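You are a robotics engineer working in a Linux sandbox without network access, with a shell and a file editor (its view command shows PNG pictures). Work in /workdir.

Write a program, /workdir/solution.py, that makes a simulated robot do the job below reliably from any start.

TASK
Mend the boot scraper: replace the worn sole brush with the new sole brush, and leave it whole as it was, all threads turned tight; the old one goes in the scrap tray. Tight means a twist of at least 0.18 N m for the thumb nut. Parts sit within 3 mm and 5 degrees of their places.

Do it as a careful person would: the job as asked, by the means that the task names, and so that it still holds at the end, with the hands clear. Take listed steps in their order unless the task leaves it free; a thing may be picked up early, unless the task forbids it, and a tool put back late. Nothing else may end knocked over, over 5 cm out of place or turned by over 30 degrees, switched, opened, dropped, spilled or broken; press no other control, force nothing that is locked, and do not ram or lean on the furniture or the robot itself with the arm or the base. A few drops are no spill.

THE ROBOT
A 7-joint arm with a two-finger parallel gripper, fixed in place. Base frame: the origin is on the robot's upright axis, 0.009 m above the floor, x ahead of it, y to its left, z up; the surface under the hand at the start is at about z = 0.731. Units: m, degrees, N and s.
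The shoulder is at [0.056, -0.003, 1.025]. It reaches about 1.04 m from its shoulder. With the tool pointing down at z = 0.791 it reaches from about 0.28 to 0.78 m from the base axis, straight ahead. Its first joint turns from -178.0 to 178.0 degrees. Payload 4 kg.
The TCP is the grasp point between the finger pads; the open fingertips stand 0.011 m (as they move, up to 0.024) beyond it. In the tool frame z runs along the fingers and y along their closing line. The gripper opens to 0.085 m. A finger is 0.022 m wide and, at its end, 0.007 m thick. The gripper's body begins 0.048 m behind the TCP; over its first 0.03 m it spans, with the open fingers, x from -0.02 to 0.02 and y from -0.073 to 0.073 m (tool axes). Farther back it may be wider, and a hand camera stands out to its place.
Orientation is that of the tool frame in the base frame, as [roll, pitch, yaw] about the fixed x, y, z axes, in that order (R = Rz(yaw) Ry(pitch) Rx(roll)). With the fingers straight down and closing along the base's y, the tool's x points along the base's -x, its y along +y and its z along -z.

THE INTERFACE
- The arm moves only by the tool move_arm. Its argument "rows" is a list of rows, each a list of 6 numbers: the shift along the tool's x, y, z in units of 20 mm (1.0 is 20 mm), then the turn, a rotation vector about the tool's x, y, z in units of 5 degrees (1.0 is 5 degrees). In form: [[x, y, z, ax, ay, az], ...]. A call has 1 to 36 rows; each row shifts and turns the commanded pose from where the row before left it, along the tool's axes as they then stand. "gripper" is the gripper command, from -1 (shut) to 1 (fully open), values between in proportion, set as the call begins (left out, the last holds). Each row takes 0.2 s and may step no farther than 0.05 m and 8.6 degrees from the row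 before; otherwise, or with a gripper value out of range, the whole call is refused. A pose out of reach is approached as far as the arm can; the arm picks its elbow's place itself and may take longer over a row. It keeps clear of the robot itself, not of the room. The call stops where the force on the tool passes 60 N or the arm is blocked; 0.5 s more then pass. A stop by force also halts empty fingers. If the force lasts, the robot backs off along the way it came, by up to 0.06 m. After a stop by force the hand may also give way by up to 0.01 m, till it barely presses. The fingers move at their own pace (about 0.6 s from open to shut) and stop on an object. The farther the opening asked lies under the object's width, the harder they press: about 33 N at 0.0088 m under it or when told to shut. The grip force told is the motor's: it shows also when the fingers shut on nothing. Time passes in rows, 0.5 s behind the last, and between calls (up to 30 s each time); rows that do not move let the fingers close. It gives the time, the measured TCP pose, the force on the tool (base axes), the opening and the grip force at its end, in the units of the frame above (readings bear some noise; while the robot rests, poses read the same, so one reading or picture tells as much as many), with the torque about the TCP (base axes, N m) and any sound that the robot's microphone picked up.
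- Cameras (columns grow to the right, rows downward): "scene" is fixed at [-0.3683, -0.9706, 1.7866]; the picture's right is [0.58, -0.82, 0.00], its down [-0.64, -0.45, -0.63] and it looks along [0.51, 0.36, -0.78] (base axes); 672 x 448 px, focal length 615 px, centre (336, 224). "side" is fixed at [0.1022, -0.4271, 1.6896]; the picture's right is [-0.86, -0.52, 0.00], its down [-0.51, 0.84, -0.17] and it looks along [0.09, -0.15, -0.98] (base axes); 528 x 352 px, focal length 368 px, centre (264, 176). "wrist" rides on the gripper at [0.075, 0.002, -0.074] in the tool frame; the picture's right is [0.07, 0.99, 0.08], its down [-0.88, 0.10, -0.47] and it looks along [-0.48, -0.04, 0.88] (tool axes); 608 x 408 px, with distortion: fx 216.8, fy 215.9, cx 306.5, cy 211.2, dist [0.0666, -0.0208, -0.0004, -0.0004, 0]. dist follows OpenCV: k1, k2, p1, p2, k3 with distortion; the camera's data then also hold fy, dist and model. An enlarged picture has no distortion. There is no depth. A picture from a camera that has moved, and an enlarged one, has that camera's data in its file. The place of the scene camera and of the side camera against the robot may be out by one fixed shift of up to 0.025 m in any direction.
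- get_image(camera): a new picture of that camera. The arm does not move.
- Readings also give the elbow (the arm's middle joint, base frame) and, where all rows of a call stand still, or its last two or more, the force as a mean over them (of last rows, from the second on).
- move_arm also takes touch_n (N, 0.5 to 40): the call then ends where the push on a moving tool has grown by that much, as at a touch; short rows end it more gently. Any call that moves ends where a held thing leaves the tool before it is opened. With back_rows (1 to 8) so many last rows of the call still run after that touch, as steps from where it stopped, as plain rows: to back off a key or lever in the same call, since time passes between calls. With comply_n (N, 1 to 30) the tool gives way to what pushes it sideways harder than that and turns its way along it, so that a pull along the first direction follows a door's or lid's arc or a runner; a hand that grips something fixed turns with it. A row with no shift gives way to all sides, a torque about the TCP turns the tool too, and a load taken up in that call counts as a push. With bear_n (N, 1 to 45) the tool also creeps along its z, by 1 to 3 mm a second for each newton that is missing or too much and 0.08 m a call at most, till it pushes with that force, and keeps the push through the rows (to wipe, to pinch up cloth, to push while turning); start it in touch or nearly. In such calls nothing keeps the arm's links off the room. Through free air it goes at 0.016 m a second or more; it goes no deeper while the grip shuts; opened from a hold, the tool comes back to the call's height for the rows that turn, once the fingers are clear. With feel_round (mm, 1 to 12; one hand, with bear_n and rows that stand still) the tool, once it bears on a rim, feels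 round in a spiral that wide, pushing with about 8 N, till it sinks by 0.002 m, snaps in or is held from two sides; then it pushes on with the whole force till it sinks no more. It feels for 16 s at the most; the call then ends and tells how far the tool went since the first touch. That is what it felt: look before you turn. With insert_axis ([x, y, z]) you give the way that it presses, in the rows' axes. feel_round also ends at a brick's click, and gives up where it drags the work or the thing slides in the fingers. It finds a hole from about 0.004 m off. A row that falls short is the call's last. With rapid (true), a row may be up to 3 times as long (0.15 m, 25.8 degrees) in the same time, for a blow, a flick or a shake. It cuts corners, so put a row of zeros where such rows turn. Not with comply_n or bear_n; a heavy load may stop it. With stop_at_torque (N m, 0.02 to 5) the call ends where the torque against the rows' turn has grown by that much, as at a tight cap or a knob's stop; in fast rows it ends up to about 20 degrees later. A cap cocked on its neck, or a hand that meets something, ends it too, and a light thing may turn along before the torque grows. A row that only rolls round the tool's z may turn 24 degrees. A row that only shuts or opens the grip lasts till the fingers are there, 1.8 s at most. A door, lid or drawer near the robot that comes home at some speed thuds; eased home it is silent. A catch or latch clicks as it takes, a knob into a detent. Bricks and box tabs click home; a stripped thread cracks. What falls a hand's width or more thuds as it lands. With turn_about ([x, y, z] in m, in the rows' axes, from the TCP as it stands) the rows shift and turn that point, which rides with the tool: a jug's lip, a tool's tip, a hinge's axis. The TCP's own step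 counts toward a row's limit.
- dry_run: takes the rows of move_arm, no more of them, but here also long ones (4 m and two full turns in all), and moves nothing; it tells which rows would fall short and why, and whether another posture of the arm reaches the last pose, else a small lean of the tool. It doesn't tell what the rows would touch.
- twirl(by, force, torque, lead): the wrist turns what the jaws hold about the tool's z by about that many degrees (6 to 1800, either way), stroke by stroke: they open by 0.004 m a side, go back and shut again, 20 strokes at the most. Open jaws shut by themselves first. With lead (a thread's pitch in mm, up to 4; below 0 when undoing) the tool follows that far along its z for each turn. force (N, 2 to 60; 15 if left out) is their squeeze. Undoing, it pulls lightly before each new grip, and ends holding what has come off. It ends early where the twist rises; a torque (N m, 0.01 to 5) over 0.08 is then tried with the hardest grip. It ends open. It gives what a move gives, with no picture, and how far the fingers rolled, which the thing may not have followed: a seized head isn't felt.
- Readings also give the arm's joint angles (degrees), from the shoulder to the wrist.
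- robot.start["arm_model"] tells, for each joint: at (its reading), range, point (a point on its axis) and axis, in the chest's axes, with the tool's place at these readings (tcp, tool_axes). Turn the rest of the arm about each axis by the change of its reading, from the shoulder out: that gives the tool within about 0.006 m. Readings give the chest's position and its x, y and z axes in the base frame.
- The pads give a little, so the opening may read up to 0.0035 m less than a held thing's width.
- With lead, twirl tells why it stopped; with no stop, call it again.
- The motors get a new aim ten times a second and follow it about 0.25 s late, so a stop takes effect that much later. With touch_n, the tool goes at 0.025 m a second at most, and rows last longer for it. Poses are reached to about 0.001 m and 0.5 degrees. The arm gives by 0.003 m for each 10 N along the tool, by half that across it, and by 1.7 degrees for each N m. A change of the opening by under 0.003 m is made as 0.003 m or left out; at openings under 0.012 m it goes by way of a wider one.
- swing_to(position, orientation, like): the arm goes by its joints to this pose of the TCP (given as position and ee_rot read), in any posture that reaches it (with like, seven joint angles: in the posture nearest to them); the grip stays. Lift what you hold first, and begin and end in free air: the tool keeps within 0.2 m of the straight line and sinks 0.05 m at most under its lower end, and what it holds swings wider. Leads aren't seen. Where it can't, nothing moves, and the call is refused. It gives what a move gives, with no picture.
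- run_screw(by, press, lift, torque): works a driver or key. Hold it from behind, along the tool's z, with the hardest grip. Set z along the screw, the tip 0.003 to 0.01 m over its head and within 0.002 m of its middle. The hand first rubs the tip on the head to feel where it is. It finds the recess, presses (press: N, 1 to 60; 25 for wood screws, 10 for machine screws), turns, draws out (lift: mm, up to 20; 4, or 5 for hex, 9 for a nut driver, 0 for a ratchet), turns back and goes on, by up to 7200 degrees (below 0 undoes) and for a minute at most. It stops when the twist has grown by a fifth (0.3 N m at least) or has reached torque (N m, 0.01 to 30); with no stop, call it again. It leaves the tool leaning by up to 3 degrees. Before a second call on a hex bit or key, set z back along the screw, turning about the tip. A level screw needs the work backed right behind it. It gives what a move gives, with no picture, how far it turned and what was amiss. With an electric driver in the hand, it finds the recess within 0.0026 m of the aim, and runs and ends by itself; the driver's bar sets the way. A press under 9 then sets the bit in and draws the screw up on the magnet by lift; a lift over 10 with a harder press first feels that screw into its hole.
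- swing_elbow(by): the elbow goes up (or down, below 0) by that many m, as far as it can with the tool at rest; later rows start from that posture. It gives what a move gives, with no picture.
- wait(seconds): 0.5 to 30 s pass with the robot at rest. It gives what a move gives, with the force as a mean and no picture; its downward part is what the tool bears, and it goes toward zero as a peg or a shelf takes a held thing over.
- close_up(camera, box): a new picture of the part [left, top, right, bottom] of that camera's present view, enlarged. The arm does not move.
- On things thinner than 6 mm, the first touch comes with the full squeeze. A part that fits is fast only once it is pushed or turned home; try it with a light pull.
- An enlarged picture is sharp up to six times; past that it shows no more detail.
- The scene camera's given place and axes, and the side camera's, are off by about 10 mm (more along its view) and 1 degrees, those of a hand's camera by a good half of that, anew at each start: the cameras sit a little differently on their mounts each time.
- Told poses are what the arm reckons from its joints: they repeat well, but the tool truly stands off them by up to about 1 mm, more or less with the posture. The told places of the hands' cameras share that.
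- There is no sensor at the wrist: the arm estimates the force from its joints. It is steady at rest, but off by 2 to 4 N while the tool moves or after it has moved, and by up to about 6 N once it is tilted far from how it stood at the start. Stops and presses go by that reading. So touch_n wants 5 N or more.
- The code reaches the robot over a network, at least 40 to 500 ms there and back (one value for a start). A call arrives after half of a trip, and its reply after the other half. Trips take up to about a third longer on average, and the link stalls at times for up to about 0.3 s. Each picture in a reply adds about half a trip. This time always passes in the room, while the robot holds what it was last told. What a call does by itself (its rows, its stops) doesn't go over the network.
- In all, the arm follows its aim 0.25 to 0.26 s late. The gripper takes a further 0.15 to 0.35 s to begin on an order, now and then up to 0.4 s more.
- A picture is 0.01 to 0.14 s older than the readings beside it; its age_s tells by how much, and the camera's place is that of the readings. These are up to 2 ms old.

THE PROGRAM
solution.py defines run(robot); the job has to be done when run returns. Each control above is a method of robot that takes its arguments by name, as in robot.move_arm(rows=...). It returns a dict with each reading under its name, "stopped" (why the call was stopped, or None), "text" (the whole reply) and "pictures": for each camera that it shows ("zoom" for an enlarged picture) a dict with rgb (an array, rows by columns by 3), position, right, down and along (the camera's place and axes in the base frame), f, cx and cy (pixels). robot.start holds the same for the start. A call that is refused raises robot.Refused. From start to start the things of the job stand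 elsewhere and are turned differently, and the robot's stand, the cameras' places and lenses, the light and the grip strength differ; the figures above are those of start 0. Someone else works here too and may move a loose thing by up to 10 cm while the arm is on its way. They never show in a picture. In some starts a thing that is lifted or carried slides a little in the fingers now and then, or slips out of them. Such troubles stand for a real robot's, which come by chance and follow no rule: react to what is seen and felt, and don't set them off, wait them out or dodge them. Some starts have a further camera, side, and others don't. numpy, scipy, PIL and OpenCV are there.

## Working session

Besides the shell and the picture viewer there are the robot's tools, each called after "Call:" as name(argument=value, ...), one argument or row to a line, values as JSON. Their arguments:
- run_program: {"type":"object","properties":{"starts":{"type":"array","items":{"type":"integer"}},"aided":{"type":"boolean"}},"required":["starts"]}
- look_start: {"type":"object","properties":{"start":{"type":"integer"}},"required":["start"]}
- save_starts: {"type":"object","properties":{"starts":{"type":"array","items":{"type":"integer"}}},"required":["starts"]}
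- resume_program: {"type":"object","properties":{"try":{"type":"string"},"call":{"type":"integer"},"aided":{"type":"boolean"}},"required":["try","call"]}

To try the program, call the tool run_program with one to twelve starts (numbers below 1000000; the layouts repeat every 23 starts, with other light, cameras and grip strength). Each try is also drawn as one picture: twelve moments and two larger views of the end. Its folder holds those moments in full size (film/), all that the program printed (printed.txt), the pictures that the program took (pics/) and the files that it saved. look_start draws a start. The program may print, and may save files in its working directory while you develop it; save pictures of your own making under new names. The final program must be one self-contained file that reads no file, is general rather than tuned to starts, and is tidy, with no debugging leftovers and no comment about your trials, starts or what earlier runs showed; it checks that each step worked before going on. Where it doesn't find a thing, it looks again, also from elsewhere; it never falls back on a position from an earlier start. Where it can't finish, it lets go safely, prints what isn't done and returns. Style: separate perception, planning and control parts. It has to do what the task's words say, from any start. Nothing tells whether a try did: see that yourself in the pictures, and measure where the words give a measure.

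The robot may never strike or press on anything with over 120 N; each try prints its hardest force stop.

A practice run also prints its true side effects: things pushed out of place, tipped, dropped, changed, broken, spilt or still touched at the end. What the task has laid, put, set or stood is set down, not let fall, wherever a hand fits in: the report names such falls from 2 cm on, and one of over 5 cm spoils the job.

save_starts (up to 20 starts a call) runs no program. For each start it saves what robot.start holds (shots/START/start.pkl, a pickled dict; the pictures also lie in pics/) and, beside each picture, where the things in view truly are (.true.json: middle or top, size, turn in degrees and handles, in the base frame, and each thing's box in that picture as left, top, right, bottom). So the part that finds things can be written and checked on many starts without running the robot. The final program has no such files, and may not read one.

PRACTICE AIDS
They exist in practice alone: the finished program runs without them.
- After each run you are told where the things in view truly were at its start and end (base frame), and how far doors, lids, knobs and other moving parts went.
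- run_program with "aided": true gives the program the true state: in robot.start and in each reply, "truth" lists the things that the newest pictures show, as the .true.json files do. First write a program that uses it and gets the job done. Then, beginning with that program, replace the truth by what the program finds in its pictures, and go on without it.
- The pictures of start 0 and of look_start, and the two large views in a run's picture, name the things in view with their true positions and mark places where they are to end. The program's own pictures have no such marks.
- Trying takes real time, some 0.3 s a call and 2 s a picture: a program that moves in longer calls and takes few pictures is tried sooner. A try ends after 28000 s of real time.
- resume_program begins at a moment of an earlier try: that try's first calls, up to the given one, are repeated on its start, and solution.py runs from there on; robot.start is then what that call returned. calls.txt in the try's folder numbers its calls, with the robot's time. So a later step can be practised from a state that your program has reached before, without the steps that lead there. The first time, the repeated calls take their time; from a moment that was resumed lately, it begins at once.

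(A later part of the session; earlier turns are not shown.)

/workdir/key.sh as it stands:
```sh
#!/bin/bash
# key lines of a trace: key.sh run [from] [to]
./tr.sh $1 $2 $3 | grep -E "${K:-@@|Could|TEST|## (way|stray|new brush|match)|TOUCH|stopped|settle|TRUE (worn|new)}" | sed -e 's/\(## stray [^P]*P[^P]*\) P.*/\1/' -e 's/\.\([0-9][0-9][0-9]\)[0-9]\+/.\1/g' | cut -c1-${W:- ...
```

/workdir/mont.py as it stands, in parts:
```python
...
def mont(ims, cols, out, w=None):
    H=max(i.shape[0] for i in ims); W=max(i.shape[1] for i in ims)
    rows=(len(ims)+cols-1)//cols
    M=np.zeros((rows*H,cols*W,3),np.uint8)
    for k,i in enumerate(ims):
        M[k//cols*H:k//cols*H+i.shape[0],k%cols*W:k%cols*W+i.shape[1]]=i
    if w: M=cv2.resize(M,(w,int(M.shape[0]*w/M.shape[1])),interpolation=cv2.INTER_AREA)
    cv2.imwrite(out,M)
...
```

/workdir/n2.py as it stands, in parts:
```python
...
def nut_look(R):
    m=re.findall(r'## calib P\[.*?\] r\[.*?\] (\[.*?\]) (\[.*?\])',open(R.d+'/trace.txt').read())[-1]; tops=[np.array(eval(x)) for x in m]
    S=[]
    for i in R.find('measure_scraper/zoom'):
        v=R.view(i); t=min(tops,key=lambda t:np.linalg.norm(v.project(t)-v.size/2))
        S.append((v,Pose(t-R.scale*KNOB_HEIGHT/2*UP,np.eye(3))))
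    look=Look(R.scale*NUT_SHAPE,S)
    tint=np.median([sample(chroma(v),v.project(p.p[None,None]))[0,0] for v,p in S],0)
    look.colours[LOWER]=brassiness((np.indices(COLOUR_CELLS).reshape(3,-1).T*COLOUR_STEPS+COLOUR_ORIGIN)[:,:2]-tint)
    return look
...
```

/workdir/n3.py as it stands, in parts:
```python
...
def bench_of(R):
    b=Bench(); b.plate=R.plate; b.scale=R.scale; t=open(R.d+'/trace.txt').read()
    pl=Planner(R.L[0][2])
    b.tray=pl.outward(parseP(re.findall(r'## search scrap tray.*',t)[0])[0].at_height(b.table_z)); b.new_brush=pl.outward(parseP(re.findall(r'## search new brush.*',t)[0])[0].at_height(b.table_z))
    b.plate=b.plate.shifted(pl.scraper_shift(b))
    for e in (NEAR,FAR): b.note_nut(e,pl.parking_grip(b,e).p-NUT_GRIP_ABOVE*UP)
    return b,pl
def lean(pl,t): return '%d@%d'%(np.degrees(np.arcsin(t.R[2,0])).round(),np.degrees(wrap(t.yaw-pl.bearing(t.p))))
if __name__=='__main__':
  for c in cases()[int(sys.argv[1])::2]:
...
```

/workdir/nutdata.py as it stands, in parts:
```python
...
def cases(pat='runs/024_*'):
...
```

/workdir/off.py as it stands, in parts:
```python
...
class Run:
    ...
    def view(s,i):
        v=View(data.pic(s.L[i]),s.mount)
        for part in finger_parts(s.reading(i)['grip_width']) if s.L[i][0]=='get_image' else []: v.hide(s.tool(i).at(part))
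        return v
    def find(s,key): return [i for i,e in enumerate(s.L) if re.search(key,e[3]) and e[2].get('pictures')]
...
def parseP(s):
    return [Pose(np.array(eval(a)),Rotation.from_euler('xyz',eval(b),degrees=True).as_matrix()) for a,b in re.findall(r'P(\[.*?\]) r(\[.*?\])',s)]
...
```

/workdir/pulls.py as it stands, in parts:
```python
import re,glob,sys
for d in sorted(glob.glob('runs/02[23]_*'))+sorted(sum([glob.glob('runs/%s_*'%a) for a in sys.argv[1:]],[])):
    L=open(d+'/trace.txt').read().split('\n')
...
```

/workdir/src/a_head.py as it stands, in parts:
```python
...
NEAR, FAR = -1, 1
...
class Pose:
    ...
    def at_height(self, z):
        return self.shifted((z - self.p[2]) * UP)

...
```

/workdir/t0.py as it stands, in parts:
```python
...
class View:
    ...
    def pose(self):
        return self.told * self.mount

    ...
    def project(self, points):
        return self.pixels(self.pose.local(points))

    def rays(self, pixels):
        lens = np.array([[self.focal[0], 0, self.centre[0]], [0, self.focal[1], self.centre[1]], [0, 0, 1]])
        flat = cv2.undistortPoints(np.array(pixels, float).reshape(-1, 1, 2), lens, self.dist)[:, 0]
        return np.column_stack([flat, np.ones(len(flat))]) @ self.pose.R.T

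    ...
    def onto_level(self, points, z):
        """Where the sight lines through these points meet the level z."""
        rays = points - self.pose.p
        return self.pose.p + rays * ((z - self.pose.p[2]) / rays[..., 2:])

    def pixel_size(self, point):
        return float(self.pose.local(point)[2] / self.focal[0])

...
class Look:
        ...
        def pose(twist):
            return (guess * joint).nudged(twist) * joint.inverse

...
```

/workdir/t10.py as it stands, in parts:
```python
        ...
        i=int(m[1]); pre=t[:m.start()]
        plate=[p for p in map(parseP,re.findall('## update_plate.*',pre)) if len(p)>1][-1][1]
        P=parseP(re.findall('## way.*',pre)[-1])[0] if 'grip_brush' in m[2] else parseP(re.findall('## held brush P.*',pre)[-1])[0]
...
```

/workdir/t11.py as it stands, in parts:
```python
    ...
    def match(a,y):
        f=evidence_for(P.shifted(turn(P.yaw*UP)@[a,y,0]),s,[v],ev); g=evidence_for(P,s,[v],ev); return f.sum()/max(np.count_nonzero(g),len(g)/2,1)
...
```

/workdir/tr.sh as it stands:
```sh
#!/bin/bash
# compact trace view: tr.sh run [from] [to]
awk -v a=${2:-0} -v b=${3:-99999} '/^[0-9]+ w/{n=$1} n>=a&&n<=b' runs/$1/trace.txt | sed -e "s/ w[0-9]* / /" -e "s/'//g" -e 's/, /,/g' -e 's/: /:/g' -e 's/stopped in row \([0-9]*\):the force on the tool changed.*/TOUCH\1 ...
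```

Call:
run_program(
  starts=[0,1,2,3,5,6,7,9,10,13,15,18],
  aided=true,
)

```text
start 0: the program ran to its end; ended at 639 s after 137 calls; force stops 0; side effects: the hand isn't clear of boot scraper; picture: runs/025_start0/film.png
truly, at the start (base frame, m): boot scraper middle [0.25, -0.543, 0.779], turned -135.0 degrees; new sole brush middle [0.142, -0.757, 0.752], turned 45.0 degrees; thumb nut middle [0.179, -0.474, 0.766], turned -135.0 degrees; thumb nut middle [0.32, -0.612, 0.768], turned -117.0 degrees; worn sole brush middle [0.25, -0.543, 0.76], turned -135.0 degrees; scrap tray top [0.361, -0.362, 0.735], turned -131.0 degrees; scrap tray middle [0.361, -0.362, 0.745], turned -131.0 degrees; long stud middle [0.469, -0.134, 0.754], turned -146.0 degrees; short stud middle [0.506, -0.109, 0.752], turned -146.0 degrees
truly, at the end (base frame, m): boot scraper middle [0.303, -0.554, 0.779], turned -114.0 degrees; new sole brush middle [0.142, -0.757, 0.752], turned 45.0 degrees; thumb nut middle [0.244, -0.448, 0.749], turned -155.0 degrees; thumb nut middle [0.422, -0.529, 0.749], turned 125.0 degrees; worn sole brush middle [0.303, -0.553, 0.76], turned -114.0 degrees; scrap tray top [0.361, -0.362, 0.735], turned -131.0 degrees; scrap tray middle [0.361, -0.362, 0.745], turned -131.0 degrees; leaflet middle [0.521, -0.729, 0.859], turned -119.0 degrees; long stud middle [0.469, -0.134, 0.754], turned -146.0 degrees; short stud middle [0.506, -0.109, 0.752], turned -146.0 degrees
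TEST DROP remove_nut/park_nut/send 19 36
Could not take off the near thumb nut: the arm did not get to its pose.
TEST DROP remove_nut/park_nut/send 15 18
Could not take off the far thumb nut: the arm did not get to its pose.
The boot scraper is mended.
wall 642 s, 134 calls

start 1: the program ran to its end; ended at 842 s after 270 calls; force stops 0; side effects: none; picture: runs/025_start1/film.png
truly, at the start (base frame, m): boot scraper middle [0.23, -0.543, 0.779], turned -128.0 degrees; new sole brush middle [0.143, -0.673, 0.753], turned -120.0 degrees; thumb nut middle [0.155, -0.484, 0.766], turned -2.0 degrees; thumb nut middle [0.305, -0.601, 0.767], turned 173.0 degrees; worn sole brush middle [0.23, -0.543, 0.76], turned -128.0 degrees; scrap tray top [0.356, -0.379, 0.736], turned -119.0 degrees; scrap tray middle [0.356, -0.379, 0.746], turned -119.0 degrees; long stud middle [0.475, -0.147, 0.756], turned -107.0 degrees; short stud middle [0.488, -0.104, 0.753], turned -107.0 degrees; cricket shoe middle [0.646, -0.138, 0.831], turned -127.0 degrees
truly, at the end (base frame, m): boot scraper middle [0.176, -0.505, 0.779], turned -127.0 degrees; new sole brush middle [0.143, -0.673, 0.753], turned -120.0 degrees; thumb nut middle [0.059, -0.505, 0.749], turned -26.0 degrees; thumb nut middle [0.311, -0.355, 0.75], turned 65.0 degrees; worn sole brush middle [0.176, -0.505, 0.76], turned -127.0 degrees; scrap tray top [0.356, -0.379, 0.736], turned -119.0 degrees
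TEST DROP remove_nut/park_nut/send 3 36
Could not take off the near thumb nut: the arm did not get to its pose.
TEST DROP remove_nut/park_nut/send 1 7
Could not take off the far thumb nut: the thing slipped out of the fingers.
Could not take off the far thumb nut: the thumb nut does not stand where it should.
solution.py:1697: UserWarning: Gimbal lock detected. Setting third angle to zero since it is not possible to uniquely determine all angles.
  dbg('nut way', way.start, way.goal, way.start * way.grip, way.goal * way.grip, way.cost)
Could not take off the far thumb nut: the thumb nut was not found.
Could not take off the far thumb nut: the thumb nut was not found.
Could not take off the far thumb nut: the thumb nut was not found.
Could not take off the far thumb nut: the thumb nut was not found.
Could not take off the far thumb nut: the thumb nut was not found.
Could not take off the far thumb nut: the thumb nut was not found.
Not done: take off the far thumb nut.
wall 845 s, 267 calls

start 2: the program ran to its end; ended at 657 s after 151 calls; force stops 0; side effects: the hand isn't clear of boot scraper; picture: runs/025_start2/film.png
truly, at the start (base frame, m): boot scraper middle [0.23, -0.567, 0.79], turned -148.0 degrees; new sole brush middle [0.064, -0.688, 0.763], turned -145.0 degrees; thumb nut middle [0.178, -0.483, 0.777], turned 4.0 degrees; thumb nut middle [0.282, -0.651, 0.778], turned -7.0 degrees; worn sole brush middle [0.23, -0.567, 0.77], turned -148.0 degrees; scrap tray top [0.398, -0.459, 0.745], turned -148.0 degrees
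truly, at the end (base frame, m): boot scraper middle [0.206, -0.546, 0.79], turned -131.0 degrees; new sole brush middle [0.064, -0.688, 0.763], turned -145.0 degrees; thumb nut middle [0.086, -0.536, 0.759], turned -44.0 degrees; thumb nut middle [0.231, -0.664, 0.759], turned -61.0 degrees; worn sole brush middle [0.205, -0.545, 0.77], turned -131.0 degrees; scrap tray top [0.398, -0.459, 0.745], turned -148.0 degrees; leaflet middle [0.378, -0.889, 0.866], turned -155.0 degrees; scrap tray middle [0.398, -0.459, 0.755], turned -148.0 degrees; nozzle middle [0.043, -0.881, 0.777], turned -97.0 degrees; drip cup middle [-0.02, -0.827, 0.75], turned 170.0 degrees; air tube middle [0.08, -0.966, 0.816], turned -153.0 degrees
TEST DROP remove_nut/park_nut/send 23 36
Could not take off the near thumb nut: the arm did not get to its pose.
TEST DROP remove_nut/park_nut/send 3 19
Could not take off the far thumb nut: the arm did not get to its pose.
The boot scraper is mended.
wall 672 s, 148 calls

start 3: the program ran to its end; ended at 855 s after 289 calls; force stops 0; side effects: none; picture: runs/025_start3/film.png
truly, at the start (base frame, m): boot scraper middle [0.289, -0.597, 0.794], turned -120.0 degrees; new sole brush middle [0.145, -0.723, 0.767], turned -138.0 degrees; thumb nut middle [0.205, -0.549, 0.781], turned 43.0 degrees; thumb nut middle [0.372, -0.646, 0.781], turned -19.0 degrees; worn sole brush middle [0.289, -0.597, 0.775], turned -120.0 degrees; scrap tray top [0.422, -0.429, 0.75], turned -112.0 degrees
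truly, at the end (base frame, m): boot scraper middle [0.247, -0.555, 0.794], turned -126.0 degrees; new sole brush middle [0.145, -0.723, 0.767], turned -138.0 degrees; thumb nut middle [0.129, -0.557, 0.764], turned -1.0 degrees; thumb nut middle [0.421, -0.43, 0.764], turned -120.0 degrees; worn sole brush middle [0.248, -0.555, 0.775], turned -126.0 degrees; scrap tray top [0.423, -0.43, 0.75], turned -112.0 degrees
TEST DROP remove_nut/park_nut/send 21 36
Could not take off the near thumb nut: the arm did not get to its pose.
TEST DROP remove_nut/park_nut/send 2 7
Could not take off the far thumb nut: the thing slipped out of the fingers.
Could not take off the far thumb nut: the thumb nut does not stand where it should.
solution.py:1697: UserWarning: Gimbal lock detected. Setting third angle to zero since it is not possible to uniquely determine all angles.
  dbg('nut way', way.start, way.goal, way.start * way.grip, way.goal * way.grip, way.cost)
Could not take off the far thumb nut: the thumb nut was not found.
Could not take off the far thumb nut: the thumb nut was not found.
Could not take off the far thumb nut: the thumb nut was not found.
Could not take off the far thumb nut: the thumb nut was not found.
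Could not take off the far thumb nut: the thumb nut was not found.
Could not take off the far thumb nut: the thumb nut was not found.
Not done: take off the far thumb nut.
wall 814 s, 286 calls

start 5: the program ran to its end; ended at 550 s after 136 calls; force stops 0; side effects: none; picture: runs/025_start5/film.png
truly, at the start (base frame, m): boot scraper middle [0.214, -0.565, 0.791], turned -140.0 degrees; new sole brush middle [0.023, -0.686, 0.763], turned -161.0 degrees; thumb nut middle [0.149, -0.488, 0.778], turned 15.0 degrees; thumb nut middle [0.279, -0.642, 0.778], turned -153.0 degrees; worn sole brush middle [0.214, -0.565, 0.771], turned -140.0 degrees; scrap tray top [0.354, -0.444, 0.745], turned -135.0 degrees
truly, at the end (base frame, m): boot scraper middle [0.246, -0.556, 0.791], turned -124.0 degrees; new sole brush middle [0.023, -0.686, 0.763], turned -161.0 degrees; thumb nut middle [0.204, -0.44, 0.759], turned -164.0 degrees; thumb nut middle [0.287, -0.673, 0.759], turned 112.0 degrees; worn sole brush middle [0.245, -0.556, 0.771], turned -124.0 degrees; scrap tray top [0.36, -0.432, 0.745], turned -130.0 degrees; leaflet middle [0.464, -0.76, 0.864], turned -140.0 degrees; scrap tray middle [0.36, -0.432, 0.755], turned -130.0 degrees; nozzle middle [-0.005, -0.842, 0.778], turned -123.0 degrees; air tube middle [0.011, -0.914, 0.816], turned -95.0 degrees
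TEST DROP remove_nut/park_nut/send 17 36
Could not take off the near thumb nut: the arm did not get to its pose.
TEST DROP remove_nut/park_nut/send 10 18
Could not take off the far thumb nut: the arm did not get to its pose.
The boot scraper is mended.
wall 564 s, 133 calls

start 6: the program ran to its end; ended at 774 s after 247 calls; force stops 0; side effects: none; picture: runs/025_start6/film.png
truly, at the start (base frame, m): boot scraper middle [0.5, -0.368, 0.797], turned -109.0 degrees; new sole brush middle [0.489, -0.587, 0.769], turned 81.0 degrees; thumb nut middle [0.404, -0.335, 0.785], turned -114.0 degrees; thumb nut middle [0.596, -0.402, 0.784], turned -161.0 degrees; worn sole brush middle [0.5, -0.368, 0.777], turned -109.0 degrees; scrap tray top [0.532, -0.157, 0.751], turned -97.0 degrees; scrap tray middle [0.532, -0.157, 0.761], turned -97.0 degrees; long stud middle [0.457, 0.135, 0.77], turned -112.0 degrees; cricket shoe middle [0.637, 0.178, 0.845], turned -98.0 degrees; short stud middle [0.474, 0.177, 0.768], turned -112.0 degrees
truly, at the end (base frame, m): boot scraper middle [0.434, -0.357, 0.797], turned -105.0 degrees; new sole brush middle [0.489, -0.587, 0.769], turned 81.0 degrees; thumb nut middle [0.318, -0.404, 0.765], turned 34.0 degrees; thumb nut middle [0.731, -0.063, 0.762], turned -77.0 degrees; worn sole brush middle [0.434, -0.357, 0.777], turned -105.0 degrees; scrap tray top [0.532, -0.157, 0.751], turned -97.0 degrees
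TEST DROP remove_nut/park_nut/send 1 36
Could not take off the near thumb nut: the arm did not get to its pose.
TEST DROP remove_nut/park_nut/send 16 20
Could not take off the far thumb nut: the thing slipped out of the fingers.
Could not take off the far thumb nut: the thumb nut does not stand where it should.
Could not take off the far thumb nut: the thumb nut was not found.
Could not take off the far thumb nut: the thumb nut was not found.
Could not take off the far thumb nut: the thumb nut was not found.
Could not take off the far thumb nut: the thumb nut was not found.
Could not take off the far thumb nut: the thumb nut was not found.
Could not take off the far thumb nut: the thumb nut was not found.
Not done: take off the far thumb nut.
wall 772 s, 244 calls

start 7: the program ran to its end; ended at 564 s after 161 calls; force stops 0; side effects: the hand isn't clear of boot scraper; picture: runs/025_start7/film.png
truly, at the start (base frame, m): boot scraper middle [0.256, -0.642, 0.791], turned -156.0 degrees; new sole brush middle [0.05, -0.705, 0.764], turned -126.0 degrees; thumb nut middle [0.215, -0.552, 0.778], turned 82.0 degrees; thumb nut middle [0.297, -0.733, 0.777], turned -156.0 degrees; worn sole brush middle [0.256, -0.642, 0.771], turned -156.0 degrees; scrap tray top [0.388, -0.484, 0.746], turned -138.0 degrees; long stud middle [0.498, -0.228, 0.765], turned -167.0 degrees; short stud middle [0.542, -0.218, 0.763], turned -167.0 degrees; short stud middle [0.586, -0.208, 0.763], turned -167.0 degrees; stud holder middle [0.586, -0.208, 0.75], turned -167.0 degrees; cricket shoe middle [0.72, -0.297, 0.84], turned -139.0 degrees; long stud middle [0.63, -0.198, 0.765], turned -167.0 degrees
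truly, at the end (base frame, m): boot scraper middle [0.218, -0.599, 0.791], turned -161.0 degrees; new sole brush middle [0.05, -0.705, 0.764], turned -126.0 degrees; thumb nut middle [0.256, -0.486, 0.76], turned 176.0 degrees; thumb nut middle [0.316, -0.666, 0.76], turned -51.0 degrees; worn sole brush middle [0.218, -0.599, 0.771], turned -161.0 degrees; scrap tray top [0.388, -0.484, 0.746], turned -138.0 degrees; scrap tray middle [0.388, -0.484, 0.756], turned -138.0 degrees; leaflet middle [0.519, -0.82, 0.869], turned -129.0 degrees; nozzle middle [0.013, -0.881, 0.779], turned -169.0 degrees; air tube middle [0.046, -0.979, 0.817], turned -94.0 degrees
TEST DROP remove_nut/park_nut/send 13 36
Could not take off the near thumb nut: the arm did not get to its pose.
TEST DROP remove_nut/park_nut/send 6 18
Could not take off the far thumb nut: the arm did not get to its pose.
The boot scraper is mended.
wall 572 s, 158 calls

start 9: the program ran to its end; ended at 740 s after 160 calls; force stops 0; side effects: the hand isn't clear of boot scraper; picture: runs/025_start9/film.png
truly, at the start (base frame, m): boot scraper middle [0.137, -0.597, 0.781], turned -155.0 degrees; new sole brush middle [-0.008, -0.727, 0.754], turned 38.0 degrees; thumb nut middle [0.096, -0.507, 0.768], turned -155.0 degrees; thumb nut middle [0.179, -0.687, 0.768], turned -155.0 degrees; worn sole brush middle [0.137, -0.597, 0.762], turned -155.0 degrees; scrap tray top [0.334, -0.481, 0.736], turned -153.0 degrees; scrap tray middle [0.334, -0.481, 0.746], turned -153.0 degrees; cricket shoe middle [0.664, -0.295, 0.831], turned -142.0 degrees; long stud middle [0.519, -0.159, 0.756], turned -170.0 degrees; short stud middle [0.563, -0.151, 0.753], turned -170.0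 degrees
truly, at the end (base frame, m): boot scraper middle [0.105, -0.538, 0.781], turned -153.0 degrees; new sole brush middle [-0.008, -0.727, 0.754], turned 38.0 degrees; thumb nut middle [-0.007, -0.488, 0.75], turned -19.0 degrees; thumb nut middle [0.087, -0.66, 0.75], turned -31.0 degrees; worn sole brush middle [0.104, -0.538, 0.762], turned -153.0 degrees; scrap tray top [0.334, -0.481, 0.736], turned -153.0 degrees; nozzle middle [0.001, -0.862, 0.767], turned -115.0 degrees; drip cup middle [-0.117, -0.773, 0.742], turned -120.0 degrees; air tube middle [-0.095, -0.882, 0.808], turned -139.0 degrees; leaflet middle [0.373, -0.783, 0.867], turned -143.0 degrees; scrap tray middle [0.334, -0.481, 0.746], turned -153.0 degrees; felt filter middle [-0.235, -0.79, 0.742], turned -86.0 degrees
TEST DROP remove_nut/park_nut/send 3 36
Could not take off the near thumb nut: the arm did not get to its pose.
TEST DROP remove_nut/park_nut/send 1 7
Could not take off the far thumb nut: the thing slipped out of the fingers.
Could not take off the far thumb nut: the thumb nut does not stand where it should.
The boot scraper is mended.
wall 719 s, 157 calls

start 10: the program ran to its end; ended at 564 s after 135 calls; force stops 0; side effects: none; picture: runs/025_start10/film.png
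truly, at the start (base frame, m): boot scraper middle [0.514, -0.496, 0.776], turned -72.0 degrees; new sole brush middle [0.472, -0.733, 0.75], turned -88.0 degrees; thumb nut middle [0.425, -0.525, 0.765], turned 143.0 degrees; thumb nut middle [0.604, -0.468, 0.765], turned 104.0 degrees; worn sole brush middle [0.514, -0.496, 0.758], turned -72.0 degrees; scrap tray top [0.562, -0.262, 0.734], turned -116.0 degrees
truly, at the end (base frame, m): boot scraper middle [0.446, -0.481, 0.776], turned -56.0 degrees; new sole brush middle [0.472, -0.733, 0.75], turned -88.0 degrees; thumb nut middle [0.408, -0.591, 0.747], turned -45.0 degrees; thumb nut middle [0.561, -0.485, 0.747], turned 150.0 degrees; worn sole brush middle [0.445, -0.481, 0.758], turned -56.0 degrees; scrap tray top [0.562, -0.262, 0.734], turned -116.0 degrees; scrap tray middle [0.562, -0.262, 0.743], turned -116.0 degrees; leaflet middle [0.818, -0.518, 0.867], turned -104.0 degrees; nozzle middle [0.557, -0.8, 0.766], turned -144.0 degrees; air tube middle [0.607, -0.865, 0.805], turned -139.0 degrees; drip cup middle [0.417, -0.838, 0.738], turned -138.0 degrees
TEST DROP remove_nut/park_nut/send 3 36
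Could not take off the near thumb nut: the arm did not get to its pose.
TEST DROP remove_nut/park_nut/send 11 13
Could not take off the far thumb nut: the thumb nut does not stand where it should.
The boot scraper is mended.
wall 575 s, 132 calls

start 13: the program ran to its end; ended at 918 s after 249 calls; force stops 0; side effects: none; picture: runs/025_start13/film.png
truly, at the start (base frame, m): boot scraper middle [0.32, 0.47, 0.793], turned -38.0 degrees; new sole brush middle [0.612, 0.406, 0.767], turned -46.0 degrees; thumb nut middle [0.261, 0.395, 0.78], turned 92.0 degrees; thumb nut middle [0.378, 0.545, 0.78], turned -38.0 degrees; worn sole brush middle [0.32, 0.47, 0.774], turned -38.0 degrees; scrap tray top [0.186, 0.625, 0.75], turned -37.0 degrees; scrap tray middle [0.186, 0.625, 0.759], turned -37.0 degrees; long stud middle [-0.062, 0.724, 0.769], turned 1.0 degrees
truly, at the end (base frame, m): boot scraper middle [0.287, 0.495, 0.793], turned -49.0 degrees; new sole brush middle [0.612, 0.406, 0.767], turned -46.0 degrees; thumb nut middle [0.17, 0.487, 0.763], turned -108.0 degrees; thumb nut middle [0.357, 0.692, 0.76], turned 74.0 degrees; worn sole brush middle [0.288, 0.495, 0.774], turned -49.0 degrees; scrap tray top [0.181, 0.632, 0.75], turned -40.0 degrees; scrap tray middle [0.181, 0.632, 0.759], turned -40.0 degrees; leaflet middle [0.463, 0.778, 0.876], turned -49.0 degrees; long stud middle [-0.062, 0.724, 0.769], turned 1.0 degrees; short stud middle [-0.107, 0.723, 0.767], turned 1.0 degrees; cricket shoe middle [-0.077, 0.865, 0.844], turned -35.0 degrees
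TEST DROP remove_nut/park_nut/send 10 10
Could not take off the near thumb nut: the thumb nut does not stand where it should.
Could not take off the near thumb nut: the thumb nut did not come off.
TEST DROP remove_nut/park_nut/send 1 26
Could not take off the far thumb nut: the thing slipped out of the fingers.
Could not take off the far thumb nut: the thumb nut does not stand where it should.
solution.py:1697: UserWarning: Gimbal lock detected. Setting third angle to zero since it is not possible to uniquely determine all angles.
  dbg('nut way', way.start, way.goal, way.start * way.grip, way.goal * way.grip, way.cost)
Could not take off the far thumb nut: a pose is out of reach.
Could not take off the far thumb nut: a pose is out of reach.
Could not take off the far thumb nut: a pose is out of reach.
Could not take off the far thumb nut: a pose is out of reach.
Could not take off the far thumb nut: a pose is out of reach.
Could not take off the far thumb nut: a pose is out of reach.
Not done: take off the far thumb nut.
wall 908 s, 246 calls

start 15: the program ran to its end; ended at 568 s after 118 calls; force stops 0; side effects: the hand isn't clear of boot scraper; picture: runs/025_start15/film.png
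truly, at the start (base frame, m): boot scraper middle [0.511, 0.309, 0.785], turned -60.0 degrees; new sole brush middle [0.722, 0.202, 0.758], turned 129.0 degrees; thumb nut middle [0.425, 0.259, 0.772], turned -60.0 degrees; thumb nut middle [0.598, 0.36, 0.773], turned -14.0 degrees; worn sole brush middle [0.511, 0.309, 0.766], turned -60.0 degrees; scrap tray top [0.43, 0.518, 0.74], turned -64.0 degrees; scrap tray middle [0.43, 0.518, 0.75], turned -64.0 degrees
truly, at the end (base frame, m): boot scraper middle [0.565, 0.314, 0.785], turned -70.0 degrees; new sole brush middle [0.722, 0.202, 0.758], turned 129.0 degrees; thumb nut middle [0.446, 0.349, 0.754], turned 93.0 degrees; thumb nut middle [0.683, 0.28, 0.754], turned 115.0 degrees; worn sole brush middle [0.565, 0.314, 0.766], turned -70.0 degrees; scrap tray top [0.43, 0.518, 0.74], turned -64.0 degrees; nozzle middle [0.777, 0.089, 0.773], turned -62.0 degrees; air tube middle [0.85, 0.087, 0.811], turned -113.0 degrees; drip cup middle [0.746, -0.021, 0.745], turned -24.0 degrees; leaflet middle [0.803, 0.587, 0.861], turned -56.0 degrees; scrap tray middle [0.43, 0.518, 0.75], turned -64.0 degrees; felt filter middle [0.712, -0.111, 0.745], turned -8.0 degrees; leaflet middle [1.086, 0.091, 0.861], turned -66.0 degrees
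TEST DROP e_nut/park_nut/touch_down/send 4 11
Could not take off the near thumb nut: the thing slipped out of the fingers.
TEST DROP remove_nut/park_nut/send 10 23
Could not take off the far thumb nut: the arm did not get to its pose.
The boot scraper is mended.
wall 572 s, 115 calls

start 18: the program ran to its end; ended at 1546 s after 303 calls; force stops 0; side effects: none; picture: runs/025_start18/film.png
truly, at the start (base frame, m): boot scraper middle [0.537, -0.429, 0.792], turned -95.0 degrees; new sole brush middle [0.417, -0.615, 0.766], turned -88.0 degrees; thumb nut middle [0.442, -0.421, 0.779], turned -95.0 degrees; thumb nut middle [0.631, -0.437, 0.779], turned -95.0 degrees; worn sole brush middle [0.537, -0.429, 0.773], turned -95.0 degrees; scrap tray top [0.492, -0.225, 0.749], turned -96.0 degrees; scrap tray middle [0.492, -0.225, 0.758], turned -96.0 degrees; long stud middle [0.442, 0.005, 0.768], turned -69.0 degrees; short stud middle [0.426, 0.047, 0.766], turned -69.0 degrees
truly, at the end (base frame, m): boot scraper middle [0.527, -0.427, 0.792], turned -95.0 degrees; new sole brush middle [0.417, -0.615, 0.766], turned -88.0 degrees; thumb nut middle [0.428, -0.489, 0.762], turned -87.0 degrees; thumb nut middle [0.604, -0.448, 0.782], turned 139.0 degrees; worn sole brush middle [0.527, -0.426, 0.773], turned -95.0 degrees; scrap tray top [0.492, -0.225, 0.749], turned -96.0 degrees; nozzle middle [0.507, -0.775, 0.78], turned -63.0 degrees; air tube middle [0.528, -0.827, 0.82], turned -93.0 degrees; drip cup middle [0.45, -0.848, 0.753], turned -54.0 degrees; felt filter middle [0.344, -0.883, 0.754], turned -39.0 degrees; boot warmer base middle [0.476, -1.019, 0.782], turned -89.0 degrees; leaflet middle [0.787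, -0.494, 0.877], turned -92.0 degrees; leaflet middle [0.783, -0.992, 0.877], turned -109.0 degrees
TEST DROP remove_nut/park_nut/send 23 36
Could not take off the near thumb nut: the thing slipped out of the fingers.
Could not take off the near thumb nut: the thumb nut did not come off.
TEST DROP remove_nut/park_nut/send 16 17
Could not take off the far thumb nut: the thing slipped out of the fingers.
Could not take off the far thumb nut: the thumb nut does not stand where it should.
Could not take off the far thumb nut: the fingers shut to 42 mm, not 27 mm.
solution.py:1697: UserWarning: Gimbal lock detected. Setting third angle to zero since it is not possible to uniquely determine all angles.
  dbg('nut way', way.start, way.goal, way.start * way.grip, way.goal * way.grip, way.cost)
Could not take off the far thumb nut: the fingers shut to 0 mm, not 27 mm.
Could not take off the far thumb nut: the fingers shut to 0 mm, not 27 mm.
Could not take off the far thumb nut: the fingers shut to 35 mm, not 27 mm.
Could not take off the far thumb nut: the fingers shut to 0 mm, not 27 mm.
Could not take off the far thumb nut: the fingers shut to 35 mm, not 27 mm.
Not done: take off the far thumb nut.
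wall 1485 s, 300 calls
```

```bash
cd /workdir && grep -A6 -m1 'TEST DROP' runs/025_start0/trace.txt | sed -e "s/ w[0-9]* / /" -e "s/'//g" -e 's/, /,/g' | cut -c1-200; for r in 1 3 13 18; do echo == $r; K='## (stray nut|nut way)|Could|TRUE thumb|fetch_nut/(touch|grip/settle|reach_round/creep)' W=250 ./key.sh 025_start$r | sed -e 's/Could not take off the//' -e 's/TRUE thumb nut/T/' | awk '/far thumb nut:the thumb nut does not/{f=1} f' | head -$([ $r = 18 ] && echo 22 || echo 13); done
```

```text
TEST DROP remove_nut/park_nut/send 19 36
47 remove_nut/park_nut/send move_arm {rows: 36} t306.6 [0.1796,-0.4744,0.7997] [179.7,-0.8,-1.5] F[-0.07,0.92,1.53] M[0.1,-0.05,0.07] w0.028 g32.8 j[-84,42,-13,97,12,42,65] 
48 remove_nut/park_nut/send move_arm {rows: 13} t309.9 [0.18,-0.4745,0.7994] [-179.9,0.0,-80.6] F[1.3,2.2,1.3] M[0.07,0.31,0.15] w0.028 g32.6 j[-71,41,8,97,-8,43,2] 
49 remove_nut/park_nut/send move_arm {rows: 8} t312.3 [0.2108,-0.5293,0.7992] [179.6,0.6,-121.6] F[-10.9,12.4,4.8] M[0.35,-0.12,0.05] w0.028 g32.2 j[-63,49,20,82,-19,53,-33] 
Could not take off the near thumb nut: the arm did not get to its pose.
50 let_go/settle move_arm {rows: 1} t313.3 [0.2108,-0.5293,0.7992] [179.5,0.6,-121.6] F[-10.79,12.32,4.54] M[0.32,-0.11,0.02] w0.028 g32.5 j[-63,49,20,82,-19,53,-33] 
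51 let_go/send move_arm {rows: 25,touch_n: 6} t314.7 [0.2108,-0.5293,0.7991] [179.5,0.5,-121.6] F[-1.0,-0.1,1.0] M[0.1,-0.09,0.03] w0.028 g32.8 j[-63,49,20,82,-19,53,-33] stopped in row 4: the force o
== 1
 far thumb nut:the thumb nut does not stand where it should.
## stray nut [-0.202,-0.059,0.565,0.058,0.020,-0.071,0.017,0.065,0.062] P[0.206,-0.611,0.748] r[180.0,0.0,0.0]
## nut way P[0.206,-0.611,0.745] r[180.0,0.0,13.43] P[0.309,-0.351,0.748] r[-24.7,-90.0,0.0] P[0.221,-0.607,0.765] r[-180.0,-50.0,-166.57] P[0.327,-0.360,0.764] r[180.0,40.0,-24.7] 0.238
122 take_nut/fetch_nut/reach_round/creep/send {rows:14,touch_n:8} t650.2 [0.221,-0.608,0.766] [-179.9,-49.9,-166.6] F[2.7,2.0,0.1] w0.046 g0.0 
124 take_nut/fetch_nut/grip/settle {rows:1} t652.8 [0.221,-0.608,0.766] [-179.9,-49.9,-166.6] F[2.67,2.05,0.18] w0.026 g41.6 
128 take_nut/fetch_nut/touch_down/send {rows:5,touch_n:7} t664.0 [0.327,-0.359,0.768] [179.7,40.0,-25.0] F[-0.1,2.7,2.2] w0.026 g41.5 
129 take_nut/fetch_nut/touch_down/send {rows:14,touch_n:6} t666.5 [0.327,-0.360,0.763] [-179.8,40.2,-24.7] F[0.9,2.6,2.2] w0.026 g41.7 TOUCH10
   T [0.311,-0.355,0.75] y65.0 t90 [0.731,0.769]
## stray nut [-0.364,0.108,-0.476,0.0,0.0,0.0,0.0,0.024,0.046] P[0.308,-0.354,0.750] r[90.0,0.0,-116.98]
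## stray nut [-0.295,-0.058,-0.481,0.004,0.005,0.004,-0.022,-0.019,-0.088] P[0.060,-0.503,0.755] r[90.0,0.0,163.37]
 far thumb nut:the thumb nut was not found.
## stray nut [-0.365,0.107,-0.481,0.0,0.0,0.0,0.0,0.0,0.0] P[0.308,-0.353,0.749] r[90.0,-0.0,-117.83]
## stray nut [-0.274,-0.043,-0.475,0.002,0.009,-0.001,-0.020,-0.019,-0.085] P[0.061,-0.502,0.757] r[90.0,0.0,160.1]
== 3
 far thumb nut:the thumb nut does not stand where it should.
## stray nut [0.389,0.591,1.038,-0.730,0.416,-0.684,0.090,0.107,0.035] P[0.361,-0.640,0.754] r[180.0,0.0,0.0]
## nut way P[0.361,-0.640,0.753] r[-180.0,0.0,145.21] P[0.423,-0.429,0.756] r[180.0,-0.0,130.23] P[0.361,-0.640,0.773] r[180.0,0.0,-34.79] P[0.423,-0.429,0.777] r[180.0,0.0,-49.77] 0.420
120 take_nut/fetch_nut/reach_round/creep/send {rows:15,touch_n:8} t557.8 [0.361,-0.640,0.774] [-179.9,-0.2,-34.7] F[0.0,-1.1,-0.7] w0.046 g0.1 
122 take_nut/fetch_nut/grip/settle {rows:1} t560.7 [0.361,-0.641,0.775] [-179.9,0.1,-34.7] F[-0.02,-1.46,0.48] w0.027 g36.7 
126 take_nut/fetch_nut/touch_down/send {rows:5,touch_n:7} t569.6 [0.424,-0.429,0.781] [-180.0,-0.1,-49.8] F[1.3,-1.1,-0.6] w0.027 g37.0 
127 take_nut/fetch_nut/touch_down/send {rows:15,touch_n:6} t572.1 [0.424,-0.429,0.779] [179.9,0.3,-49.7] F[0.6,-1.5,0.7] w0.027 g36.9 TOUCH8
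   T [0.431,-0.424,0.76] y-88.0 t180 [0.75,0.769]
## stray nut [-0.333,-0.086,0.712,0.0,0.0,0.0,0.144,0.157,0.060] P[0.431,-0.424,0.758] r[180.0,0.0,0.0]
## nut way P[0.431,-0.424,0.756] r[-180.0,0.0,-108.79] P[0.423,-0.429,0.764] r[29.77,90.0,0.0] P[0.435,-0.411,0.779] r[180.0,40.0,71.21] P[0.404,-0.418,0.777] r[180.0,-50.0,-29.77] 0.236
141 take_nut/fetch_nut/reach_round/creep/send {rows:14,touch_n:8} t610.3 [0.435,-0.412,0.778] [-179.8,39.8,71.3] F[-1.1,-3.7,-1.7] w0.046 g0.1 
143 take_nut/fetch_nut/grip/settle {rows:1} t613.3 [0.435,-0.412,0.778] [-179.8,39.8,71.3] F[-1.04,-3.71,-1.84] w0.026 g37.1 
147 take_nut/fetch_nut/touch_down/send {rows:5,touch_n:7} t625.6 [0.404,-0.419,0.781] [-179.9,-50.1,-30.0] F[-3.1,-3.2,-0.1] w0.026 g37.1 
== 13
 far thumb nut:the thumb nut does not stand where it should.
## stray nut [0.258,0.603,0.135,0.196,0.145,0.041,0.064,0.050,0.012] P[0.352,0.692,0.76] r[90.0,-0.0,-103.95]
## nut way P[0.352,0.692,0.758] r[-167.11,90.0,0.0] P[0.404,0.503,0.765] r[0.0,0.0,145.69] P[0.339,0.695,0.774] r[180.0,40.0,167.11] P[0.416,0.495,0.778] r[180.0,-50.0,145.69] 1.082
 far thumb nut:a pose is out of reach.
## stray nut [0.546,0.967,0.233,0.249,0.280,0.195,0.077,0.185,0.091] P[0.353,0.693,0.759] r[90.0,-0.0,-108.56]
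## nut way P[0.353,0.693,0.758] r[-157.08,90.0,0.0] P[0.404,0.503,0.765] r[0.0,0.0,145.69] P[0.341,0.698,0.774] r[-180.0,40.0,157.08] P[0.416,0.495,0.778] r[-180.0,-50.0,145.69] 1.489
 far thumb nut:a pose is out of reach.
## stray nut [0.542,1.007,0.268,0.230,0.282,0.187,0.082,0.244,0.0] P[0.353,0.693,0.759] r[90.0,-0.0,-107.98]
## nut way P[0.353,0.693,0.758] r[-167.08,90.0,0.0] P[0.404,0.503,0.765] r[0.0,0.0,145.68] P[0.340,0.696,0.774] r[-180.0,40.0,167.08] P[0.417,0.495,0.778] r[-180.0,-50.0,145.68] 1.095
 far thumb nut:a pose is out of reach.
## stray nut [0.538,0.989,0.248,0.235,0.275,0.225,0.097,0.225,0.0] P[0.353,0.693,0.759] r[90.0,-0.0,-106.84]
## nut way P[0.353,0.693,0.758] r[-167.07,90.0,0.0] P[0.403,0.504,0.765] r[0.0,0.0,145.71] P[0.340,0.695,0.774] r[-180.0,40.0,167.07] P[0.416,0.495,0.778] r[180.0,-50.0,145.71] 1.088
 far thumb nut:a pose is out of reach.
== 18
 far thumb nut:the thumb nut does not stand where it should.
## stray nut [0.154,0.515,0.093,-0.229,0.037,0.013,-0.145,-0.436,-0.295] P[0.602,-0.449,0.782] r[90.0,0.0,-39.44]
## stray nut [0.808,0.792,0.164,0.190,0.442,0.110,0.0,0.0,0.0] P[0.484,-0.756,0.759] r[0.0,0.0,0.0]
## nut way P[0.484,-0.756,0.757] r[0.0,0.0,-60.67] P[0.627,-0.364,0.764] r[0.0,0.0,-122.74] P[0.479,-0.746,0.774] r[180.0,-35.0,-60.67] P[0.633,-0.354,0.781] r[-180.0,-35.0,-122.74] -0.171
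161 take_nut/fetch_nut/reach_round/creep/send {rows:15,touch_n:8} t1309.1 [0.478,-0.746,0.774] [179.9,-35.0,-60.6] F[-1.9,-0.5,2.6] w0.046 g0.0 
163 take_nut/fetch_nut/grip/settle {rows:1} t1311.5 [0.478,-0.746,0.774] [179.8,-35.0,-60.6] F[-1.81,-0.25,2.71] w0.042 g39.7 
 far thumb nut:the fingers shut to 42 mm,not 27 mm.
## stray nut [0.426,0.396,-0.014,0.580,0.499,0.073,-0.634,0.691,0.002] P[0.448,-0.598,0.796] r[90.0,-0.0,-144.69]
## nut way P[0.448,-0.598,0.796] r[-57.01,-90.0,0.0] P[0.394,-0.214,0.762] r[-162.69,-90.0,0.0] P[0.448,-0.598,0.817] r[180.0,0.0,-57.01] P[0.394,-0.214,0.782] r[-180.0,0.0,-162.69] 0.218
183 take_nut/fetch_nut/reach_round/creep/send {rows:15,touch_n:8} t1349.4 [0.448,-0.598,0.817] [-179.9,0.1,-57.1] F[-1.5,-1.8,-0.3] w0.046 g0.1 
185 take_nut/fetch_nut/grip/settle {rows:1} t1352.0 [0.448,-0.599,0.817] [-179.9,0.0,-57.1] F[-1.51,-1.76,-0.34] w0.0 g32.5 
 far thumb nut:the fingers shut to 0 mm,not 27 mm.
## stray nut [0.0,0.0,0.0,0.0,0.110,0.101,0.0,0.0,0.0] P[0.389,-0.453,0.754] r[90.0,-0.0,-11.08]
## stray nut [0.797,0.806,0.205,0.179,0.431,0.101,0.0,0.0,0.0] P[0.487,-0.745,0.769] r[90.0,0.0,-159.45]
## nut way P[0.487,-0.745,0.769] r[-70.19,-90.0,0.0] P[0.626,-0.364,0.764] r[0.0,0.0,57.25] P[0.481,-0.729,0.782] r[180.0,-55.0,-70.19] P[0.633,-0.354,0.781] r[180.0,35.0,57.25] -0.172
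212 take_nut/fetch_nut/reach_round/creep/send {rows:15,touch_n:8} t1399.5 [0.481,-0.729,0.781] [179.8,-54.9,-70.0] F[-1.5,0.5,2.6] w0.046 g0.1 
214 take_nut/fetch_nut/grip/settle {rows:1} t1402.2 [0.481,-0.729,0.782] [179.8,-54.9,-70.1] F[-0.51,-0.47,1.73] w0.0 g32.1 
 far thumb nut:the fingers shut to 0 mm,not 27 mm.
## stray nut [-0.486,0.222,0.001,0.331,0.305,0.035,0.353,0.312,0.046] P[0.498,-0.776,0.798] r[0.0,0.0,0.0]
## stray nut [0.629,0.560,0.177,0.177,0.431,0.080,0.0,0.0,0.0] P[0.493,-0.757,0.777] r[0.0,0.0,0.0]
## nut way P[0.493,-0.757,0.777] r[0.0,0.0,-60.2] P[0.626,-0.364,0.764] r[0.0,0.0,-122.75] P[0.487,-0.747,0.794] r[-180.0,-35.0,-60.2] P[0.632,-0.354,0.781] r[180.0,-35.0,-122.75] -0.177
241 take_nut/fetch_nut/reach_round/creep/send {rows:15,touch_n:8} t1450.1 [0.487,-0.747,0.794] [-179.9,-34.9,-60.2] F[-2.7,0.3,1.1] w0.046 g0.0 
```

```bash
cd /workdir && cat > nutcases.py <<'E'
# all logged find_nut looks with truth
from off import *; import pickle,nutdata,sys
def things(e):
    tr=e[2].get('truth') or []; return tr['things'] if isinstance(tr,dict) else tr
def base(R):
    t=open(R.d+'/trace.txt').read()
    m=re.findall(r'## calib P\[.*?\] r\[.*?\] (\[.*?\]) (\[.*?\])',t)[-1]; tops=[np.array(eval(x)) for x in m]
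    S=[]
    for i in R.find('measure_scraper/zoom'):
        v=R.view(i); S.append((i,min(tops,key=lambda t:np.linalg.norm(v.project(t)-v.size/2))))
    z=R.plate.p[2]
    return dict(d=R.d,S=S,tray=parseP(re.findall(r'## search scrap tray.*',t)[0])[0].at_height(z),new=parseP(re.findall(r'## search new brush.*',t)[0])[0].at_height(z))
def collect(pats):
    out=[]
    for c in nutdata.cases():
        out.append(dict(base(c['R']),name=c['name'],idx=c['wide'],centre=c['drop'].at_height(c['R'].plate.p[2]).p,span=.13,plate=c['R'].plate,nuts=[c['truth']] if c['truth'] else [],end=c['end'],swapped=False))
    for d in sorted(sum([glob.glob('runs/%s_*'%p) for p in pats],[])):
        R=Run(d); B=base(R); plate=R.plate; idx=[]; seen=[]; end=NEAR; sw=False; span=.13
        for l in open(d+'/trace.txt'):
            if l.startswith('@@'): end=FAR if 'far' in l else NEAR; sw='screw' in l
            if l.startswith('## update_plate'): plate=parseP(l)[-1]
            if re.match(r'\d+ w\d+ \S*find_nut/(zoom|look)',l): idx.append(int(l.split()[0]))
            if l.startswith('## stray nut'):
                V=[R.view(i) for i in idx]; cs=[v.onto_level(v.pose.p+v.rays(v.size/2)[0],plate.p[2]) for v in V]; c=np.median(cs,0)
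                span=.13 if V[0].pixel_size(c)<.001 else .3; c=c if span<.2 else plate.p
                ns={str(x['centre']):x for i in idx for x in things(R.L[i]) if x['name']=='thumb nut' and 'centre' in x}
                key=(span,tuple(sorted(ns)),tuple(c.round(2)))
                if key not in seen and len(seen)<7: out.append(dict(B,name=d[6:8]+'s'+d.split('start')[1]+':%d'%idx[0],idx=idx,centre=c,span=span,plate=plate,nuts=list(ns.values()),end=end,swapped=sw))
                seen.append(key); idx=[]
    return out
if __name__=='__main__':
    C=collect(sys.argv[1:]); pickle.dump(C,open('nutcases.pkl','wb')); print(len(C))
    ims=[]
    for c in C[24:]:
        R=Run(c['d']); n=[x for x in c['nuts'] if np.linalg.norm(x['centre']-c['centre'])<.16]
        if c['span']<.2 and n:
            for i in c['idx'][::2]:
                v=R.view(i); x,y=v.project(np.array(n[0]['centre'])).astype(int)
                im=cv2.getRectSubPix(v.rgb[...,::-1].copy(),(90,90),(float(x),float(y))); ims.append(cv2.resize(im,(180,180))); cv2.putText(ims[-1],c['name'],(2,12),0,.4,(0,255,255))
    mont.mont(ims[:32],8,'v/a.png')
E
OMP_NUM_THREADS=1 python3 nutcases.py 025
```

```text
45
```

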